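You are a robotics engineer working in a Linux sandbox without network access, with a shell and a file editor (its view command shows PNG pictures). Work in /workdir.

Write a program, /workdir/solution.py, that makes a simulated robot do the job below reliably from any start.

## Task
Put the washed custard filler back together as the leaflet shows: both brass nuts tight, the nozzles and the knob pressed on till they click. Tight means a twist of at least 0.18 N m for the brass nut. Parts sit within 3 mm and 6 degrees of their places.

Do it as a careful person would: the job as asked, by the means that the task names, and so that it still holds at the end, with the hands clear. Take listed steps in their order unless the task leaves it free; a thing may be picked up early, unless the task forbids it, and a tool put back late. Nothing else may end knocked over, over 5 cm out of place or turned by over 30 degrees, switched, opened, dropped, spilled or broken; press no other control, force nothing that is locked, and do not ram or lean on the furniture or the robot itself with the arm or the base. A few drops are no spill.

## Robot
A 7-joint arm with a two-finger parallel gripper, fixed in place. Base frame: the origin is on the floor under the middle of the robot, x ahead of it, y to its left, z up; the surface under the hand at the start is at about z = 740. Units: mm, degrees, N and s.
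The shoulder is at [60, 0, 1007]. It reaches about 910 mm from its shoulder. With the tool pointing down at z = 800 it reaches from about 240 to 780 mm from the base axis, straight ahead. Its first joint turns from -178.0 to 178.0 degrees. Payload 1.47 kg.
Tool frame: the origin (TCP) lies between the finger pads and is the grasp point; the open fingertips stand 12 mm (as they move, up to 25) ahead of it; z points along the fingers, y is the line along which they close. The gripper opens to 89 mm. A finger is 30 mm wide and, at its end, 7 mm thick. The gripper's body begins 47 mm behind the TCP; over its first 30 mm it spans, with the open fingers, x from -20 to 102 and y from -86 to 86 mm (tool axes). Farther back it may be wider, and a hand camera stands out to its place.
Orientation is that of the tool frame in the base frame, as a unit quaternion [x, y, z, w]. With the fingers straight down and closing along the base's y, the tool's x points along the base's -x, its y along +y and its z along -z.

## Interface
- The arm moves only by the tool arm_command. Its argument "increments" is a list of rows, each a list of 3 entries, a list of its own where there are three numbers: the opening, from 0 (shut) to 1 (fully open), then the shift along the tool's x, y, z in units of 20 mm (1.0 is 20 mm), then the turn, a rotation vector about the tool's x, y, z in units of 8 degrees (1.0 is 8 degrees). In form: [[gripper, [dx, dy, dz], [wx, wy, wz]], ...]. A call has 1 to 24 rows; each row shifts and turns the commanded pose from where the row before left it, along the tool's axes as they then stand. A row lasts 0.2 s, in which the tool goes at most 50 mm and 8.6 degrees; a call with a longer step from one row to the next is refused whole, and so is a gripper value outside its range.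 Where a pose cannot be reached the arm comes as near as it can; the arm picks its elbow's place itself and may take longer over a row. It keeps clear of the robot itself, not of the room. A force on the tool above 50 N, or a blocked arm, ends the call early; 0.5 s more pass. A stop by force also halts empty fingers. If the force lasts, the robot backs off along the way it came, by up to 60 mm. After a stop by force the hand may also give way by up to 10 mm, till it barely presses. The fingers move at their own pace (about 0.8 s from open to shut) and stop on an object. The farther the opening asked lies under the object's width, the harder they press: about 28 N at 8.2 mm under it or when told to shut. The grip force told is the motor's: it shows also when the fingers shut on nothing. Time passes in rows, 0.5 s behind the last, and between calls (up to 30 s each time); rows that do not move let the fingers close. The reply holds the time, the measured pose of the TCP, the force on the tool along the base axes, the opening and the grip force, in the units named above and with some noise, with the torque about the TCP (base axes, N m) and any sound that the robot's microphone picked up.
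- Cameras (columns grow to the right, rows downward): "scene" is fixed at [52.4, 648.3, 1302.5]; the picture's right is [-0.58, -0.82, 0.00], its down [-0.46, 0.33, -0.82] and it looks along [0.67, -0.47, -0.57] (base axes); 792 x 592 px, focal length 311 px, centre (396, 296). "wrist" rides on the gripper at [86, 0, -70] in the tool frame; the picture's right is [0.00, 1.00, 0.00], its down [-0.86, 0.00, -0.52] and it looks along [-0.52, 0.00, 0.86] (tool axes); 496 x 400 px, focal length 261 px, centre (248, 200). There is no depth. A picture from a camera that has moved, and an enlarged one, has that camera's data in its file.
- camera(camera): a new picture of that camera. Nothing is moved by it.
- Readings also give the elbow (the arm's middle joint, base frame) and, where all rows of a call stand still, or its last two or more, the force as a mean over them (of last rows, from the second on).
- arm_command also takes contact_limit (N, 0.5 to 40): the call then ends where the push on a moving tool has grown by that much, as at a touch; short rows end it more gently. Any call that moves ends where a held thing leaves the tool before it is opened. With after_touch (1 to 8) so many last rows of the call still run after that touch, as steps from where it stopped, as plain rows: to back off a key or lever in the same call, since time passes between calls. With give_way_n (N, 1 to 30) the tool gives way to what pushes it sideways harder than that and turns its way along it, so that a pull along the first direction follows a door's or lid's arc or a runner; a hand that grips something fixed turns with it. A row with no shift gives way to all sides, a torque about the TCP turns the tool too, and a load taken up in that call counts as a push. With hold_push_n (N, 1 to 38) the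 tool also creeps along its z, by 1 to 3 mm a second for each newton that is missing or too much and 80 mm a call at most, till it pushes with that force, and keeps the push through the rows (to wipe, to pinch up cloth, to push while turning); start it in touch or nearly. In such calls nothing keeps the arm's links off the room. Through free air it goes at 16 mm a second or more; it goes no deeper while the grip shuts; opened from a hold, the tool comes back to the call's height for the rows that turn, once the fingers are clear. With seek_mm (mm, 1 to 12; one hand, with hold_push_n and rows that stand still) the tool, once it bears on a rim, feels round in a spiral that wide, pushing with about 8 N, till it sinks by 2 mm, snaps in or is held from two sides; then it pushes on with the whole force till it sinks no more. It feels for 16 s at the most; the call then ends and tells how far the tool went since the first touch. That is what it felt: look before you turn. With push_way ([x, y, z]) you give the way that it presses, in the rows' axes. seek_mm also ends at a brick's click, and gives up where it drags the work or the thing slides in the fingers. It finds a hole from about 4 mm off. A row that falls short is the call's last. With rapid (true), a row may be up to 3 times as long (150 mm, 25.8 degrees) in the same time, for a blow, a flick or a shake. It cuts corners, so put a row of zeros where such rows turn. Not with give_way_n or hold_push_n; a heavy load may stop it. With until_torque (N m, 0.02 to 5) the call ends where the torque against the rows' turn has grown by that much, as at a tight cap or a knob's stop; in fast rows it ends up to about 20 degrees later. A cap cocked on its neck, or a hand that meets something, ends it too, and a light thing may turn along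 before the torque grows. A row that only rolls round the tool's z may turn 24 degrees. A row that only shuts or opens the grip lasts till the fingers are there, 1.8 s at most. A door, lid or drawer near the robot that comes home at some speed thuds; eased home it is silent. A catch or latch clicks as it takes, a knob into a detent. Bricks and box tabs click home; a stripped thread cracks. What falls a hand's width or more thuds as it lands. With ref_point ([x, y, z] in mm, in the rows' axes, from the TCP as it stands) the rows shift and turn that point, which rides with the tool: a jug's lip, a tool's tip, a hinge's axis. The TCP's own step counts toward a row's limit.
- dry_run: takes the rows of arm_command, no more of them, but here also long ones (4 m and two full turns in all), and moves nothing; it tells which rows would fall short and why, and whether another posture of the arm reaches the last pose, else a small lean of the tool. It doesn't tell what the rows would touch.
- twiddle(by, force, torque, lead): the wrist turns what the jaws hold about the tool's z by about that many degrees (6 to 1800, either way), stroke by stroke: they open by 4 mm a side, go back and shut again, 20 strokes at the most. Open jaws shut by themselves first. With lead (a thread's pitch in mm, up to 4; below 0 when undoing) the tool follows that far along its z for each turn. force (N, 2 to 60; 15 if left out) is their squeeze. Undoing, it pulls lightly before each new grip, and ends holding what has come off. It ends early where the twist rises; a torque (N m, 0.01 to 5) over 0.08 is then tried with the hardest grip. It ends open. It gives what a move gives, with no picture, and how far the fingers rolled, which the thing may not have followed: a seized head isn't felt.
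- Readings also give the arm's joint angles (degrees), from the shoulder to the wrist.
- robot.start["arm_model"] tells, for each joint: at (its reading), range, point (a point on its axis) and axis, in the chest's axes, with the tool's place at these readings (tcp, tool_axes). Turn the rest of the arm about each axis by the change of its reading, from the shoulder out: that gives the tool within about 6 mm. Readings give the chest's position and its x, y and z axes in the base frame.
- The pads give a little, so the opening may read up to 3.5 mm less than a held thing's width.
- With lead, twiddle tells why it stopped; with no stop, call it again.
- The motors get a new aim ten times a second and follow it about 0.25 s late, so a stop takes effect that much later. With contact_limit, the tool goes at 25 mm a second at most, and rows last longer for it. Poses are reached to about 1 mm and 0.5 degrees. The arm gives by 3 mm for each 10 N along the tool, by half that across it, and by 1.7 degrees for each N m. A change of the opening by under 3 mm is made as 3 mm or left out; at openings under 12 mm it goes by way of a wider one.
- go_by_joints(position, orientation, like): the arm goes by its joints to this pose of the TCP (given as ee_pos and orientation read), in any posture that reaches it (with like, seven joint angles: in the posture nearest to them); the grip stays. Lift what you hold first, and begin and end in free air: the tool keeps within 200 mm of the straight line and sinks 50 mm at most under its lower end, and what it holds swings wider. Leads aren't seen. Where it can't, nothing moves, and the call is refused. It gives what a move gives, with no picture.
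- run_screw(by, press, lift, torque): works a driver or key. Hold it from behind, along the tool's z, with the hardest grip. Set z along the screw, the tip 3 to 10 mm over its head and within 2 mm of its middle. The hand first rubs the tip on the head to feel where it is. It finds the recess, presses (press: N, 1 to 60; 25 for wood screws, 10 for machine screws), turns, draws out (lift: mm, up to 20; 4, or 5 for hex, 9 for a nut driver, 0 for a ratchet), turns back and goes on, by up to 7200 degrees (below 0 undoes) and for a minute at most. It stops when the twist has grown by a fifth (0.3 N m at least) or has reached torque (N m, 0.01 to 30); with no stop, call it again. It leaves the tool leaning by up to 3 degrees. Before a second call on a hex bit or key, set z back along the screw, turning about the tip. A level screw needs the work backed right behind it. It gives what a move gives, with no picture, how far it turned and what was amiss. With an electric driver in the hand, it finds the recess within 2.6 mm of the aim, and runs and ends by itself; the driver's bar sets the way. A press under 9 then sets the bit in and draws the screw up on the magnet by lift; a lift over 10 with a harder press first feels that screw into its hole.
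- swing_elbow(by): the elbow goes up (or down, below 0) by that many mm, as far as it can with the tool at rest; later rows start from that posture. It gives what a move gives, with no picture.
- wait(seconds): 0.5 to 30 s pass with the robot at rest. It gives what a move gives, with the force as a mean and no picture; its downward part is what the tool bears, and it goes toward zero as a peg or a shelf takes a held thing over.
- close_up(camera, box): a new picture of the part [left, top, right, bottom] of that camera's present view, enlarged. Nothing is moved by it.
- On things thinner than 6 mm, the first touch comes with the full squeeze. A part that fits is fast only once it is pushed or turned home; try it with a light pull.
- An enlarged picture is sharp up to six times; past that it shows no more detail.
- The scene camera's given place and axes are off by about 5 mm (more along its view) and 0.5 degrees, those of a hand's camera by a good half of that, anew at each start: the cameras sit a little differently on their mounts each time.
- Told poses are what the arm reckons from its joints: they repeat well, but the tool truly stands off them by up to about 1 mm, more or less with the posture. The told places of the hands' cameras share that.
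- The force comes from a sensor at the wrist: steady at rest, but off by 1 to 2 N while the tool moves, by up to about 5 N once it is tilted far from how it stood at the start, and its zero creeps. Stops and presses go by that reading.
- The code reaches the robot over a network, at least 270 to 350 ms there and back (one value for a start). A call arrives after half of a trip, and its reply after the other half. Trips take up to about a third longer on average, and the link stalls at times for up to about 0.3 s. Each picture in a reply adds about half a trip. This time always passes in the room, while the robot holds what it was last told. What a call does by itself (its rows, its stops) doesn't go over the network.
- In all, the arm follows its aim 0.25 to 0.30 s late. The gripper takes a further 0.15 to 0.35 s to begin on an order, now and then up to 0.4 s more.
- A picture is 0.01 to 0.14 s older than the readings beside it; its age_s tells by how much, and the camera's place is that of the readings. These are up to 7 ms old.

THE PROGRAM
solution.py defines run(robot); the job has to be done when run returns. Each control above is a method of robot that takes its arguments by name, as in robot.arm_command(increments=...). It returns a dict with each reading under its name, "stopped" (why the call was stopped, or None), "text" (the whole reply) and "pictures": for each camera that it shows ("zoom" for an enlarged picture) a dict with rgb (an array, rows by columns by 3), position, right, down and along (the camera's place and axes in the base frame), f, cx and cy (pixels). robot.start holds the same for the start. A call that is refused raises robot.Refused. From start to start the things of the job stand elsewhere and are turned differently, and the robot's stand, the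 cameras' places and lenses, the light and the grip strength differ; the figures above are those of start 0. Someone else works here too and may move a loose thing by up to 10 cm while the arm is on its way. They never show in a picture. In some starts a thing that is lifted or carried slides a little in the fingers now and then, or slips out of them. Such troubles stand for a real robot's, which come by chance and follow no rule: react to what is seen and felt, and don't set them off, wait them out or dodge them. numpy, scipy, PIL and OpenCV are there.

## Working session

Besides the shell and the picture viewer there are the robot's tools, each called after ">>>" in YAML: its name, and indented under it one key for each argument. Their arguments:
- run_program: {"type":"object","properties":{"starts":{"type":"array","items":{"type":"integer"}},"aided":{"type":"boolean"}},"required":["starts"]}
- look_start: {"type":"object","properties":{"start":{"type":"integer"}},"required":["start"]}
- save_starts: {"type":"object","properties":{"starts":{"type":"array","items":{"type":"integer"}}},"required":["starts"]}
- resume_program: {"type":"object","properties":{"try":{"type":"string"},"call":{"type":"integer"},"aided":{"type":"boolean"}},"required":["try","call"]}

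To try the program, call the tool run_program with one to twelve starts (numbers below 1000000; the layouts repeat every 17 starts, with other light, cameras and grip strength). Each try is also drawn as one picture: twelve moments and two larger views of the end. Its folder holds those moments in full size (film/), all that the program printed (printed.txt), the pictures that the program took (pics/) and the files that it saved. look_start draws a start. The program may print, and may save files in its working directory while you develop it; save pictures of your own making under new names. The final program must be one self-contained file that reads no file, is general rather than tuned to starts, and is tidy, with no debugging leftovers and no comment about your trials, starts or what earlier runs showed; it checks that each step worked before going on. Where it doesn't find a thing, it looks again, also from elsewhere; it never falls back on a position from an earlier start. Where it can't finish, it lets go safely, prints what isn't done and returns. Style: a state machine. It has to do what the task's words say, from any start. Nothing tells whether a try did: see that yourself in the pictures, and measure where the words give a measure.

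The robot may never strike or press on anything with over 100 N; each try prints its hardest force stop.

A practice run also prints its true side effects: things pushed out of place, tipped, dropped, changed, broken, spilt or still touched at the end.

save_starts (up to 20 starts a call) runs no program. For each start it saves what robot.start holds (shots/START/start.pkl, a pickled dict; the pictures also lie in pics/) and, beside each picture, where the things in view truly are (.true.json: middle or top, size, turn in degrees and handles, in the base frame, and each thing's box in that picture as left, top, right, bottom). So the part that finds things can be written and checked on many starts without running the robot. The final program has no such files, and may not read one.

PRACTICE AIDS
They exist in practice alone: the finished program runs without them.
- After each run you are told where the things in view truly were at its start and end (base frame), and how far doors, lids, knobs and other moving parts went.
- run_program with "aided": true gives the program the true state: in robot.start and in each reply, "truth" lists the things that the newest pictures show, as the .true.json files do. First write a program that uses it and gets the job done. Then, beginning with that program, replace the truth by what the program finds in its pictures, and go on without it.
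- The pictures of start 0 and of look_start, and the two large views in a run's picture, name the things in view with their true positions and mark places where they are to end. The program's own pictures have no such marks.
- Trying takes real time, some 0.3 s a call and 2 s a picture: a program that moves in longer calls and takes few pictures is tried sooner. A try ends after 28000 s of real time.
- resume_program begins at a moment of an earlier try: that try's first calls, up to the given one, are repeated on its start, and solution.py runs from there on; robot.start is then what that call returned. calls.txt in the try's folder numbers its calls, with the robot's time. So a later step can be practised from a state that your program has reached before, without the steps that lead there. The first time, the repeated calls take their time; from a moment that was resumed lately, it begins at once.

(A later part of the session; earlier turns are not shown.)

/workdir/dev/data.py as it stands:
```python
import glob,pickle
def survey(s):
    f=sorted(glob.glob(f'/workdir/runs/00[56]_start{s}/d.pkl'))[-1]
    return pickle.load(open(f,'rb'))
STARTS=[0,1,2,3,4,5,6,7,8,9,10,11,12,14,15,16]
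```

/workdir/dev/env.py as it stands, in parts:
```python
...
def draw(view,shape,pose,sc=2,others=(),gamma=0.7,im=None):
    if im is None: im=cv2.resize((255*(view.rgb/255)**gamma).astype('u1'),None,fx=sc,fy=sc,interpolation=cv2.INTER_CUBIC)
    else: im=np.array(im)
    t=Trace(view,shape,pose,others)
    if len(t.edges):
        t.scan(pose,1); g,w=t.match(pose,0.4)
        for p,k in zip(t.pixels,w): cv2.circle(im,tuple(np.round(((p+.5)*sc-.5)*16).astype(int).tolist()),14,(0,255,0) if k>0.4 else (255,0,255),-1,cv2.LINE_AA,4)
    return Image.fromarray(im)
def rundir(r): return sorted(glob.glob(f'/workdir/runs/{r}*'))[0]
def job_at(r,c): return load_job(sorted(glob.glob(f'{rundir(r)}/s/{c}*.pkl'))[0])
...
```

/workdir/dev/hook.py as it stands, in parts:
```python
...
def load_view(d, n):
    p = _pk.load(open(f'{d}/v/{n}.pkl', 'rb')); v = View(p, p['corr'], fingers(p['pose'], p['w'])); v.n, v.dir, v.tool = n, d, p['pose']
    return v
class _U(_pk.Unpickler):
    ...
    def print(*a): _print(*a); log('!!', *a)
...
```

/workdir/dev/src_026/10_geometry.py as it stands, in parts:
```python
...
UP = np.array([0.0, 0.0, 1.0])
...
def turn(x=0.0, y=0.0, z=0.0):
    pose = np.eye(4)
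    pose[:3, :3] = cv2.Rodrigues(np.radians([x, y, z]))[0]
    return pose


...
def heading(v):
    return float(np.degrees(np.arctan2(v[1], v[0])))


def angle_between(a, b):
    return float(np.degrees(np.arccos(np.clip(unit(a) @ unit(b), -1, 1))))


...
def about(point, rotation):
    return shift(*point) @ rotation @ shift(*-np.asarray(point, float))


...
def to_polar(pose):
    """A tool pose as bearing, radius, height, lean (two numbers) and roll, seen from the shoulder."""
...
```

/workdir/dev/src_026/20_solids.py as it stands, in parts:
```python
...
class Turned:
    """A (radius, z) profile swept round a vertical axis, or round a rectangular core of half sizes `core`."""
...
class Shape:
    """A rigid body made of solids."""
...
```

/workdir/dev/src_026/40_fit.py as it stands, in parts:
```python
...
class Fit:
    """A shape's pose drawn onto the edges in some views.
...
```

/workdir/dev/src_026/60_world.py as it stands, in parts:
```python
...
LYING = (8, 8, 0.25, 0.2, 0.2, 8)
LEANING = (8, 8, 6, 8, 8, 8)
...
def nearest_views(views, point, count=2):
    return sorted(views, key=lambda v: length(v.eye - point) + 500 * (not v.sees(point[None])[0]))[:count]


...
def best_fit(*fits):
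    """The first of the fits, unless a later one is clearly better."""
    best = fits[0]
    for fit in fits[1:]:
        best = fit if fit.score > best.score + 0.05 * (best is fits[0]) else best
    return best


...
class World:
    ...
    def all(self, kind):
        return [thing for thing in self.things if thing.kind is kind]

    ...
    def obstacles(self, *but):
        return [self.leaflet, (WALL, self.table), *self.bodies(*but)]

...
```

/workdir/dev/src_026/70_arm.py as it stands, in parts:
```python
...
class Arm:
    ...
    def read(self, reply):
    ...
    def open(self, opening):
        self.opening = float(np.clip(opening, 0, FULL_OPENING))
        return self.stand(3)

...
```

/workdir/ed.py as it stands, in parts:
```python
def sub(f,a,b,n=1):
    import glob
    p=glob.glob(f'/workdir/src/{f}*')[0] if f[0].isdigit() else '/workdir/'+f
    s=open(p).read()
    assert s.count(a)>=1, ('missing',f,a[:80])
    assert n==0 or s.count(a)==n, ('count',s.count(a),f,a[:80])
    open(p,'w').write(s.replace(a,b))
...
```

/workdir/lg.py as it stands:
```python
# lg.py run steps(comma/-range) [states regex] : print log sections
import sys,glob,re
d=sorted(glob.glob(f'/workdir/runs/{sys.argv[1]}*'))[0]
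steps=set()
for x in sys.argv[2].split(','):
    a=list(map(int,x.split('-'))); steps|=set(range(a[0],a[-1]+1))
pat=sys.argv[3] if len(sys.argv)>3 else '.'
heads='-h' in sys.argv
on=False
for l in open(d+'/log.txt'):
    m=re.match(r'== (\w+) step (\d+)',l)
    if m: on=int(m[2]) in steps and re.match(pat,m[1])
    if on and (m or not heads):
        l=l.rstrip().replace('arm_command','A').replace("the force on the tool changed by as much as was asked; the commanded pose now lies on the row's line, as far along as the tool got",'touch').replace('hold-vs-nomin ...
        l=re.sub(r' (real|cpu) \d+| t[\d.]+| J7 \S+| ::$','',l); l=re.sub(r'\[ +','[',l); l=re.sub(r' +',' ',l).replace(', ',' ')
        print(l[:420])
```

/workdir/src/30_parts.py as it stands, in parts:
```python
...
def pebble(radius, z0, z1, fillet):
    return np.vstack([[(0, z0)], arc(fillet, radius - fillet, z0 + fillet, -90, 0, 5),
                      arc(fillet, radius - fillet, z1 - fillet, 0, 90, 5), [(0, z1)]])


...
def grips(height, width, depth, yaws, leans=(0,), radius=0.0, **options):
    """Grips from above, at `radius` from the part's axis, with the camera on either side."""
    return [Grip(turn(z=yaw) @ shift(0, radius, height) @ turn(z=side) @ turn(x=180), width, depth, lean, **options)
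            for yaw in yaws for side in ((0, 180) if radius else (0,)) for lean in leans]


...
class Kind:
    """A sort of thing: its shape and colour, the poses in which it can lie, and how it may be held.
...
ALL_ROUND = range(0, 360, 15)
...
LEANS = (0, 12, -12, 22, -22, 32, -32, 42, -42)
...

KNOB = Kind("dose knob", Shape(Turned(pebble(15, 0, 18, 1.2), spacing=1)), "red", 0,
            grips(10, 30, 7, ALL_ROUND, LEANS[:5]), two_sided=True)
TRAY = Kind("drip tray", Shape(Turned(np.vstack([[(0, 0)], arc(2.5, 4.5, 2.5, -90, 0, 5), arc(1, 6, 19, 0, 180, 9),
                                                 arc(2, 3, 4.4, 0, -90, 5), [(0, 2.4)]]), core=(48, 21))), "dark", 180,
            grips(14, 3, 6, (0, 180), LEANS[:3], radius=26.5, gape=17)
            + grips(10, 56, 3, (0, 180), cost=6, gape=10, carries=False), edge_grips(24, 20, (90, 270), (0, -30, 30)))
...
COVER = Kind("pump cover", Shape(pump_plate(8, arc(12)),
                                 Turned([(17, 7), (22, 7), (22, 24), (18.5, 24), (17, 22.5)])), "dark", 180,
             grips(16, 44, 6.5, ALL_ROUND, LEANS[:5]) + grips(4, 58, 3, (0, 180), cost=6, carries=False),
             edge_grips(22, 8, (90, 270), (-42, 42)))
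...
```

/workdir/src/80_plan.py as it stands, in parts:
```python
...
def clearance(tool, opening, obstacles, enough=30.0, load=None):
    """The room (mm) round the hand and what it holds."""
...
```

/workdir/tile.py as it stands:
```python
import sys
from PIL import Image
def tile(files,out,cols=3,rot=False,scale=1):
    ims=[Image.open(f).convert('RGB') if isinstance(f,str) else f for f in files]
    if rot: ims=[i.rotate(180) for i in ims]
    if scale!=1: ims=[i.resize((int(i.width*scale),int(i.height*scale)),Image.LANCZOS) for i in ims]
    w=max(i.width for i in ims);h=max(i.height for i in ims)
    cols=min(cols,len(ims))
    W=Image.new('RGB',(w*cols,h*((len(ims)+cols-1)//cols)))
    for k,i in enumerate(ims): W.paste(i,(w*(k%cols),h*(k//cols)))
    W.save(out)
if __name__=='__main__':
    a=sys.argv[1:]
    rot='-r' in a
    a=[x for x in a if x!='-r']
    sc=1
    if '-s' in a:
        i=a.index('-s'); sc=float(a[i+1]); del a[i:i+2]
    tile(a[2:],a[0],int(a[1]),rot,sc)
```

```bash
cd /workdir && python3 lg.py 027_start64 11 "align|insert|press_on|release|verify" | cut -c1-260 | head -50; python3 lg.py 027_start74 1 "align|insert|rub" | cut -c1-300 | head -30
```

```text
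== align step 11 filling nozzle call 516 H [-0.33 -0.38 0.3 ] [-0.08 0.2 -0.02] to-seat [0.8 -0.51 31.03] [0.03 -0.5 -0.15]
 fit NOZZLE v[517] score 0.76 n233 at [331.99 327.43 835.23] moved [-0.08 -0.04 -0.15] [-0.2 0.07 -0.05]
 fit NOZZLE v[517] score 0.76 n232 at [331.86 327.28 834.83] moved [-0.21 -0.19 -0.54] [-0.46 0.08 -0.07]
 fit BASE v[518] score 0.67 n68 at [371.16 415.9 807.77] moved [0.18 0.13 0.03] [0.02 0.02 -0.23]
 fit BASE v[518] score 0.75 n73 at [371.33 415.99 807.76] moved [0.35 0.22 0.02] [0.02 0.08 -0.39]
 fit HOUSING v[519] score 0.58 n44 at [369.56 414.97 836.73] moved [-0.16 0.58 0.01] [-0. -0. -0.04]
 fit HOUSING v[519] score 0.58 n43 at [370.13 415.03 836.74] moved [0.41 0.64 0.01] [-0. -0. -0.81]
 #520 A[3] {cl: 12} p[350.2 347.2 858.9] F[0.6 0.2 0.1] T[-0.05 0.09 0.0] w17.7 g28.3
== insert step 11 filling nozzle call 520 H [-0.39 -0.43 0.48] [-0.17 0.01 0.01] to-seat [0.1 0.3 16.68] [0.26 -0.06 0.18]
 #521 A[5] {cl: 6} p[358.2 356.4 858.4] F[0.3 -0.5 -0.8] T[-0.07 0.06 -0.03] w17.7 g27.8 :: row 5: touch
== press_on step 11 filling nozzle call 521 H [-0.39 -0.43 0.48] [-0.17 0.01 0.01] to-seat [0. -0.5 4.71] [-0.3 -0.23 0.28]
 #522 A[10] {'hold_push_n': 12 'push_way': [0.97 0.0 0.26]} p[358.0 356.7 858.4] F[-4.0 -5.7 0.0] T[-0.1 0.1 -0.02] w17.7 g28.3 :: out of reach approached as far as the arm can: row 1 (row 1: joint 1 at its end (1 is at the shoulder); short by 0.0 mm and 0.0 d
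 #523 A[10] {'hold_push_n': 16 'push_way': [0.97 0.0 0.26]} p[358.5 356.8 858.3] F[-7.2 -6.1 0.6] T[-0.14 0.19 0.02] w17.7 g27.6 :: out of reach approached as far as the arm can: row 1 (row 1: joint 1 at its end (1 is at the shoulder); short by 0.0 mm and 0.0 
 #524 A[10] {'hold_push_n': 22 'push_way': [0.97 0.0 0.26]} p[358.7 356.9 858.4] F[-9.1 -5.6 -1.6] T[-0.18 0.24 0.06] w17.7 g27.8 :: out of reach approached as far as the arm can: row 1 (row 1: joint 1 at its end (1 is at the shoulder); short by 0.0 mm and 0.0
 #525 A[6] {'hold_push_n': 1 'push_way': [0.97 0.0 0.26]} p[359.3 356.1 859.3] F[-3.54 -0.39 -2.14] T[-0.1 0.17 0.03] w17.7 g27.2
!! filling nozzle press_on: it did not click
== align step 11 filling nozzle call 527 H [-0.39 -0.43 0.48] [-0.17 0.01 0.01] to-seat [0.8 1.13 6.4 ] [0.23 0.11 -0.32]
 fit NOZZLE v[528] score 0.75 n162 at [349.11 345.77 837.29] moved [0.08 0.1 0.03] [0.1 -0.15 0.06]
 fit NOZZLE v[528] score 0.74 n164 at [349.32 346. 837.73] moved [0.29 0.33 0.47] [0.32 -0.41 0.04]
 fit BASE v[529] score 0.85 n129 at [371.02 416. 807.62] moved [0.04 0.22 -0.12] [-0.01 -0. -0.15]
 fit BASE v[529] score 0.84 n130 at [370.96 416.04 807.65] moved [-0.02 0.26 -0.09] [-0.07 0. -0.2 ]
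 fit HOUSING v[530] score 0.00 n0 at [369.76 414.62 836.61] moved [0. 0. 0.] [0. 0. 0.]
 fit HOUSING v[530] score 0.00 n0 at [369.76 414.62 836.61] moved [0. 0. 0.] [0. 0. 0.]
 #531 A[1] {cl: 12} p[357.8 354.6 859.4] F[-2.5 0.4 -0.9] T[0.05 0.07 0.04] w17.7 g28.4
== insert step 11 filling nozzle call 531 H [-0.32 -0.47 0.43] [-0.2 0.18 -0.06] to-seat [1. 0.84 6.22] [0.07 -0. 0.16]
== press_on step 11 filling nozzle call 531 H [-0.32 -0.47 0.43] [-0.2 0.18 -0.06] to-seat [1. 0.84 6.22] [0.07 -0. 0.16]
 #532 A[10] {'hold_push_n': 12 'push_way': [0.97 -0.0 0.26]} p[358.6 356.0 858.6] F[-7.24 -2.33 -1.37] T[-0.12 0.22 0.09] w17.7 g27.7 :: out of reach approached as far as the arm can: row 3 (row 3: joint 1 at its end (1 is at the shoulder); short by 0.0 mm and
 #533 A[10] {'hold_push_n': 16 'push_way': [0.97 -0.0 0.26]} p[359.1 356.5 858.6] F[-12.7 -3.1 -2.2] T[-0.14 0.29 0.14] w17.7 g27.6 :: out of reach approached as far as the arm can: row 1 (row 1: joint 1 at its end (1 is at the shoulder); short by 0.0 mm and 0
 #534 A[10] {'hold_push_n': 22 'push_way': [0.97 -0.0 0.26]} p[359.5 357.0 858.6] F[-13.6 -2.3 -4.1] T[-0.15 0.37 0.19] w17.7 g28.0 :: out of reach approached as far as the arm can: row 1 (row 1: joint 1 at its end (1 is at the shoulder); short by 0.0 mm and 0
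 #535 A[6] {'hold_push_n': 1 'push_way': [0.97 -0.0 0.26]} p[359.5 356.0 859.1] F[-8.23 3.11 -4.22] T[0.0 0.27 0.16] w17.7 g28.0
!! filling nozzle press_on: it did not click
== align step 11 filling nozzle call 537 H [-0.32 -0.47 0.43] [-0.2 0.18 -0.06] to-seat [1.13 1.98 6.79] [0.14 0.34 -0.52]
 fit NOZZLE v[538] score 0.74 n166 at [349.05 345.32 838.18] moved [0.03 0.03 0.04] [-0.03 -0.03 0.05]
 fit NOZZLE v[538] score 0.74 n168 at [349.24 345.54 838.62] moved [0.23 0.24 0.47] [0.13 -0.25 0.03]
 fit BASE v[539] score 0.85 n127 at [370.99 415.95 807.48] moved [-0.03 -0.05 -0.14] [-0.01 0. -0.07]
 fit BASE v[539] score 0.85 n127 at [370.97 415.95 807.53] moved [-0.05 -0.05 -0.09] [-0.05 0.02 -0.09]
 fit HOUSING v[540] score 0.00 n0 at [369.73 414.57 836.47] moved [0. 0. 0.] [0. 0. 0.]
 fit HOUSING v[540] score 0.00 n0 at [369.73 414.57 836.47] moved [0. 0. 0.] [0. 0. 0.]
 #541 A[1] {cl: 12} p[357.4 353.9 860.3] F[-5.1 2.7 -0.8] T[-0.03 0.2 0.11] w17.7 g27.5
== insert step 11 filling nozzle call 541 H [-0.27 -0.49 0.41] [-0.23 0.18 -0.12] to-seat [1.18 1.97 6.82] [0.24 0.02 0.12]
== press_on step 11 filling nozzle call 541 H [-0.27 -0.49 0.41] [-0.23 0.18 -0.12] to-seat [1.18 1.97 6.82] [0.24 0.02 0.12]
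 #542 A[10] {'hold_push_n': 12 'push_way': [0.97 -0.0 0.26]} p[360.0 357.0 859.2] F[-10.17 -1.29 -0.81] T[-0.05 0.29 0.17] w17.7 g28.4 :: out of reach approached as far as the arm can: row 7 (row 7: joint 1 at its end (1 is at the shoulder); short by 0.0 mm an
 #543 A[10] {'hold_push_n': 16 'push_way': [0.97 -0.0 0.26]} p[360.7 357.3 859.5] F[-12.9 0.7 -2.8] T[-0.08 0.33 0.2] w17.7 g28.5 :: out of reach approached as far as the arm can: row 1 (row 1: joint 1 at its end (1 is at the shoulder); short by 0.0 mm and 0.0
 #544 A[10] {'hold_push_n': 22 'push_way': [0.97 -0.0 0.26]} p[361.5 358.0 859.7] F[-14.6 2.0 -4.3] T[-0.06 0.39 0.24] w17.7 g27.3 :: out of reach approached as far as the arm can: row 1 (row 1: joint 1 at its end (1 is at the shoulder); short by 0.0 mm and 0.
 #545 A[6] {'hold_push_n': 1 'push_way': [0.97 -0.0 0.26]} p[361.7 358.2 860.2] F[-10.54 6.79 -4.64] T[0.05 0.28 0.2] w17.7 g28.3
== release step 11 filling nozzle call 545 H [-0.27 -0.49 0.41] [-0.23 0.18 -0.12] to-seat [1.25 1.71 0.87] [-0.09 0.5 0.04]
 #546 A[3] p[361.5 358.2 858.9] F[-0.01 0.11 0.17] T[-0.05 0.05 -0.03] w31.5 g0.0
 #547 A[4] p[361.8 350.2 941.9] F[0.2 0.3 0.5] T[-0.07 0.06 -0.03] w31.5 g0.1
== verify step 11 filling nozzle call 547
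 fit NOZZLE v[548] score 0.82 n187 at [352.69 349.23 836.19] moved [0.03 -1.85 0.04] [-0. 0. 0.49]
== align step 1 drip tray call 147 H [0.45 -0.4 -0.16] [0.04 -0.1 -0.06] to-seat [-0.26 0.1 23.95] [0. 0.02 -0.14]
 fit TRAY v[148] score 0.69 n139 at [520. 323.64 785.11] moved [0.14 -0.15 -0.01] [-0.06 -0.19 -0.06]
 fit TRAY v[148] score 0.69 n140 at [519.6 323.56 784.69] moved [-0.27 -0.23 -0.43] [-0.36 -1.41 0.61]
 fit BASE v[149] score 0.44 n165 at [471.68 275.55 809.41] moved [-1.44 -0.64 0.34] [0.04 0.01 0.36]
 fit BASE v[149] score 0.45 n159 at [471.62 275.23 809.19] moved [-1.51 -0.96 0.11] [0.05 -0.06 0.66]
 #150 A[3] {cl: 12} p[538.1 341.3 793.9] F[-0.6 0.2 -1.0] T[-0.02 -0.09 -0.01] w2.8 g20.9
== insert step 1 drip tray call 150 H [0.61 -0.36 -0.19] [0.13 0.07 -0.01] to-seat [0.82 0.17 9.98] [0.08 -0.19 -0.05]
 #151 A[3] {cl: 6} p[538.6 342.4 787.0] F[-0.4 -0.4 1.8] T[-0.1 0.06 0.02] w3.6 g21.3 :: row 3: touch
 #152 A[2] {cl: 6} p[538.3 342.1 786.8] F[0.1 -0.4 2.1] T[-0.07 0.1 -0.01] w3.6 g21.5 :: row 2: touch
 #153 A[6] {'hold_push_n': 9 'push_way': [0.0 -0.0 1.0] 'seek_mm': 2} p[540.2 342.2 785.5] F[0.77 -1.26 6.87] T[0.09 0.23 0.28] w3.2 g21.4 :: the tool went since the first touch: [1.9 0.1 -0.7]
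!! drip tray insert: it does not go onto its seat
== align step 1 drip tray call 155 H [0.61 -0.36 -0.19] [0.13 0.07 -0.01] to-seat [0.16 2.54 2.58] [-0.34 -0.98 -1.08]
 fit TRAY v[156] score 0.71 n141 at [520.26 324.79 763.86] moved [0.13 0.02 0.11] [-0.1 0.11 0.37]
 fit TRAY v[156] score 0.65 n143 at [521.24 323.06 761.91] moved [1.12 -1.72 -1.85] [-3.46 -2.91 1.22]
 fit BASE v[157] score 0.46 n118 at [471.89 275.56 809.64] moved [0.21 0.01 0.23] [0.02 -0.02 0.03]
 fit BASE v[157] score 0.45 n119 at [471.92 275.63 809.5 ] moved [0.24 0.08 0.09] [0.02 -0.04 0.03]
 #158 A[1] {cl: 12} p[537.8 342.2 786.3] F[2.1 -1.7 -1.2] T[-0.06 -0.17 0.05] w3.2 g21.1
== insert step 1 drip tray call 158 H [0.52 -0.52 -0.24] [-0.01 0.08 -0.38] to-seat [-0.19 0.6 2.13] [0.1 -0.36 -0.22]
== rub_in step 1 drip tray call 158 H [0.52 -0.52 -0.24] [-0.01 0.08 -0.38] to-seat [-0.19 0.6 2.13] [0.1 -0.36 -0.22]
 #159 A[3] p[536.3 344.2 787.2] F[0.33 -0.35 -0.8] T[0.0 -0.02 -0.01] w20.0 g0.0
 #160 A[6] {cl: 3} p[536.6 344.0 781.0] F[-0.4 -0.3 0.2] T[0.0 -0.03 -0.01] w20.0 g0.2 :: row 6: touch
 #161 A[24] {'hold_push_n': 6} p[542.3 346.6 780.3] F[1.0 -1.5 5.1] T[-0.05 -0.02 0.01] w20.4 g0.0
 #162 A[1] p[540.0 346.9 784.8] F[0.0 -0.4 -0.6] T[0.06 -0.01 -0.02] w20.0 g0.0
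```

```bash
cd /workdir && export OMP_NUM_THREADS=1 && cat > /tmp/a.py <<'E'
__name__='x'
exec(open('/workdir/dev/env.py').read())
ims=[]
r='027_start30'
j=job_at(r,'203_pick'); c=j.world.all(COVER)[0]; print(c.middle,c.score,heading(c.pose[:3,0]),angle_between(c.pose[:3,2],UP))
print(j.grip.cost,j.grip.width,j.grip.carries,to_polar(j.thing.pose@j.grip.tool), clearance(j.thing.pose@j.grip.tool,j.grip.opening,j.world.obstacles(j.thing)))
for n in (202,204,218):
    ims.append(draw(load_view(rundir(r),n),COVER.shape,c.pose,1))
for v in nearest_views(j.views,c.middle): ims.append(draw(v,COVER.shape,c.pose,1))
j=job_at('027_start64','48_choose'); c=j.world.all(COVER)[0]; print(c.middle,c.score,heading(c.pose[:3,0]),angle_between(c.pose[:3,2],UP))
tile(ims,'/tmp/a.png',3)
E
python3 /tmp/a.py
```

```text
[105.54 732.96 761.18] 1.1507133920995822 -36.87577348061385 9.390723166112823
1.6 58 True [ 87.26 662.01 777.51   9.96  -7.02  55.74] 3.5
[104.41 733.58 762.68] 1.1552312061217522 -37.006319778528066 8.556617846165611
```

View /tmp/a.png

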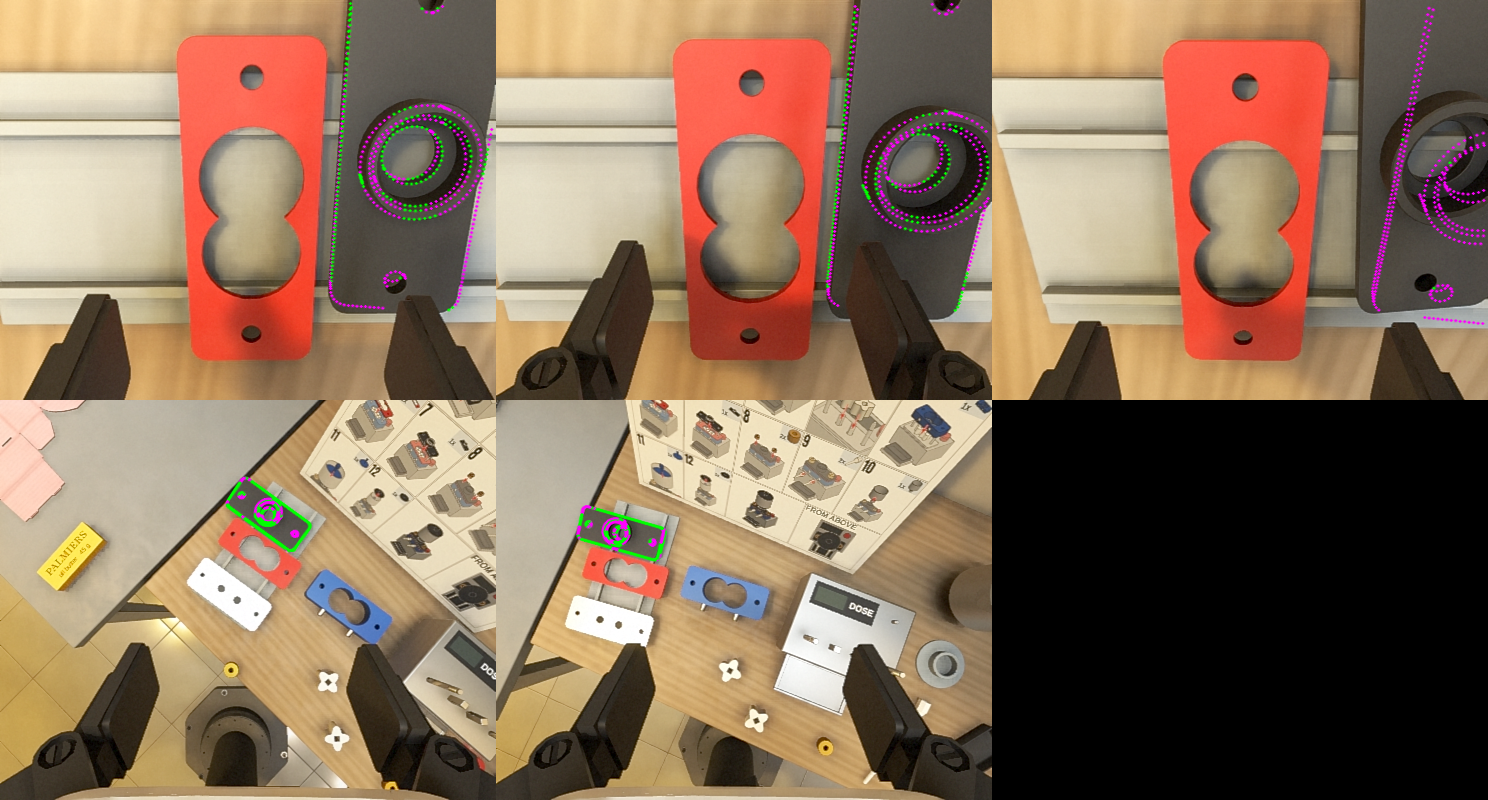

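```bash
cd /workdir && export OMP_NUM_THREADS=1 && cp -r src dev/src_027 && cat ed.py && cat > /tmp/e.py <<'E'
from ed import *
sub('30','''KNOB = Kind("dose knob", Shape(Turned(pebble(15, 0, 18, 1.2), spacing=1)), "red", 0,
            grips(10, 30, 7, ALL_ROUND, LEANS[:5]), two_sided=True)''','''KNOB = Kind("dose knob", Shape(Turned([(0, 11), (3.4, 11), (3.4, 0), *pebble(15, 0, 18, 1.2)[1:]], spacing=1)), "red", 0,
            grips(10, 30, 7, ALL_ROUND, LEANS[:5]), two_sided=True)''')
E
PYTHONPATH=. python3 /tmp/e.py; cat > /tmp/a.py <<'E'
__name__='x'
exec(open('/workdir/dev/env.py').read())
for kind,name in ((TRAY,'TRAY'),(KNOB,'KNOB')):
  for d in sorted(glob.glob('/workdir/runs/02[367]_*')):
    try: F=pickle.load(open(d+'/fits.pkl','rb'))
    except: continue
    best={}
    for f in F:
        if f['name']==name and f['state'] in ('approach','pick') and f['score']>max(0.45,best.get(f['n'],{'score':0})['score']): best[f['n']]=f
    out=[]
    for n,f in list(best.items())[:8]:
        v=load_view(d,n); flip=about(kind.shape.middle,turn(y=180))
        up=f['pose'] if f['pose'][2,2]>0 else f['pose']@flip
        a,b=[best_fit(*[Fit([v],kind.shape,p,s,5) for s in (LYING,LEANING)]) for p in (up,up@flip)]
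        na,nb=[sum(len(t.edges) for t in x.traces) for x in (a,b)]
        out.append(f"{a.score:.2f}/{na} {b.score:.2f}/{nb} {a.score*na/(b.score*nb):.2f}")
    print(name,d[-11:],' | '.join(out))
E
python3 /tmp/a.py
```

```text
def sub(f,a,b,n=1):
    import glob
    p=glob.glob(f'/workdir/src/{f}*')[0] if f[0].isdigit() else '/workdir/'+f
    s=open(p).read()
    assert s.count(a)>=1, ('missing',f,a[:80])
    assert n==0 or s.count(a)==n, ('count',s.count(a),f,a[:80])
    open(p,'w').write(s.replace(a,b))
def between(f,a,b,new):
    import glob
    p=glob.glob(f'/workdir/src/{f}*')[0] if f[0].isdigit() else '/workdir/'+f
    s=open(p).read(); i=s.index(a); j=s.index(b,i+1) if b else len(s)
    open(p,'w').write(s[:i]+new+s[j:])
TRAY 023_start33 0.84/195 0.84/166 1.17 | 0.72/234 0.82/151 1.36
TRAY 023_start43 0.74/190 0.83/159 1.06 | 0.68/178 0.73/150 1.11
TRAY 023_start46 0.83/233 0.83/159 1.47 | 0.79/177 0.79/150 1.18
TRAY 023_start59 0.88/189 0.86/159 1.22 | 0.84/179 0.81/149 1.25
TRAY 026_start51 0.83/234 0.76/166 1.53 | 0.82/179 0.77/150 1.28
TRAY 026_start52 0.83/240 0.82/164 1.49 | 0.79/231 0.85/150 1.44
TRAY 026_start53 0.83/240 0.86/165 1.40 | 0.82/179 0.79/150 1.23
TRAY 026_start54 0.83/234 0.87/157 1.42 | 0.83/226 0.86/148 1.46
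TRAY 026_start56 0.81/193 0.79/166 1.19 | 0.79/181 0.85/151 1.12
TRAY 026_start61 0.85/242 0.89/164 1.41 | 0.72/230 0.84/150 1.31
TRAY 026_start64 0.88/235 0.90/159 1.44 | 0.79/228 0.76/149 1.61
TRAY 026_start65 0.79/189 0.81/159 1.15 | 0.80/228 0.82/150 1.47
TRAY 027_start30 0.87/237 0.81/158 1.61 | 0.78/229 0.72/149 1.67
TRAY 027_start64 0.90/236 0.91/158 1.46 | 0.80/229 0.79/150 1.54
TRAY 027_start68 0.79/294 0.85/165 1.65 | 0.83/183 0.80/154 1.24 | 0.87/242 0.82/165 1.55 | 0.86/181 0.81/151 1.27
TRAY 027_start72 0.83/241 0.84/164 1.46 | 0.82/180 0.80/150 1.22
TRAY 027_start73 0.76/189 0.82/159 1.10 | 0.78/179 0.77/151 1.20
TRAY 027_start74 0.79/188 0.76/161 1.21 | 0.81/180 0.81/149 1.20
TRAY 027_start75 0.80/195 0.81/165 1.16 | 0.78/183 0.76/152 1.23
TRAY 027_start76 0.85/195 0.82/165 1.23 | 0.85/181 0.86/150 1.19
TRAY 027_start79 0.79/289 0.79/159 1.82 | 0.80/179 0.78/149 1.24 | 0.86/242 0.82/164 1.54 | 0.79/229 0.79/151 1.52
TRAY 027_start83 0.77/190 0.82/160 1.11 | 0.77/180 0.79/150 1.17 | 0.89/160 0.94/164 0.93 | 0.90/160 0.93/162 0.95 | 0.60/246 0.81/164 1.11 | 0.71/179 0.75/152 1.11 | 0.69/235 0.85/158 1.21 | 0.76/182 0.81/153 1.12
KNOB 023_start33 0.86/126 0.69/157 1.00 | 0.80/126 0.68/151 0.99
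KNOB 023_start43 0.90/126 0.73/157 0.99 | 0.88/125 0.75/150 0.97
KNOB 023_start46 0.89/126 0.71/159 0.99 | 0.91/125 0.76/150 0.99
KNOB 023_start59 0.85/126 0.69/157 0.99 | 0.83/126 0.70/150 1.00
KNOB 026_start51 0.85/126 0.69/158 0.98 | 0.85/125 0.72/150 0.98
KNOB 026_start52 0.88/126 0.71/158 0.98 | 0.83/126 0.67/158 0.99 | 0.85/125 0.72/150 0.99
KNOB 026_start53 0.85/126 0.68/158 1.00 | 0.86/126 0.73/151 0.99
KNOB 026_start54 0.90/126 0.73/157 1.00 | 0.92/126 0.73/158 1.00 | 0.90/126 0.75/151 1.00
KNOB 026_start56 0.84/126 0.65/163 0.99 | 0.82/126 0.66/158 0.99
KNOB 026_start61 0.83/126 0.68/156 0.98 | 0.82/125 0.70/150 0.98
KNOB 026_start64 0.88/126 0.70/158 0.99 | 0.88/125 0.74/150 0.99
KNOB 026_start65 0.87/126 0.71/157 0.99 | 0.87/126 0.74/151 0.98
KNOB 027_start30 0.87/126 0.70/157 0.99 | 0.87/125 0.73/150 0.99
KNOB 027_start64 0.88/126 0.71/158 0.99 | 0.89/125 0.74/150 0.99
KNOB 027_start68 0.87/126 0.71/157 0.98 | 0.88/125 0.75/150 0.98
KNOB 027_start72 0.92/126 0.74/158 1.00 | 0.92/126 0.77/151 1.00
KNOB 027_start73 0.82/126 0.65/163 0.97 | 0.79/126 0.64/159 0.97 | 0.81/126 0.67/156 0.97 | 0.83/125 0.71/150 0.97
KNOB 027_start74 0.89/126 0.69/164 0.99
KNOB 027_start75 0.87/126 0.69/162 0.99 | 0.87/126 0.71/158 0.98 | 0.68/126 0.63/163 0.83 | 0.46/126 0.39/161 0.91 | 0.51/126 0.36/166 1.08
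KNOB 027_start76 0.84/126 0.68/158 0.98 | 0.82/125 0.70/150 0.98
KNOB 027_start79 0.89/126 0.72/156 0.99 | 0.86/126 0.73/151 0.98
KNOB 027_start83 0.87/126 0.71/157 0.98 | 0.81/126 0.69/151 0.98
```

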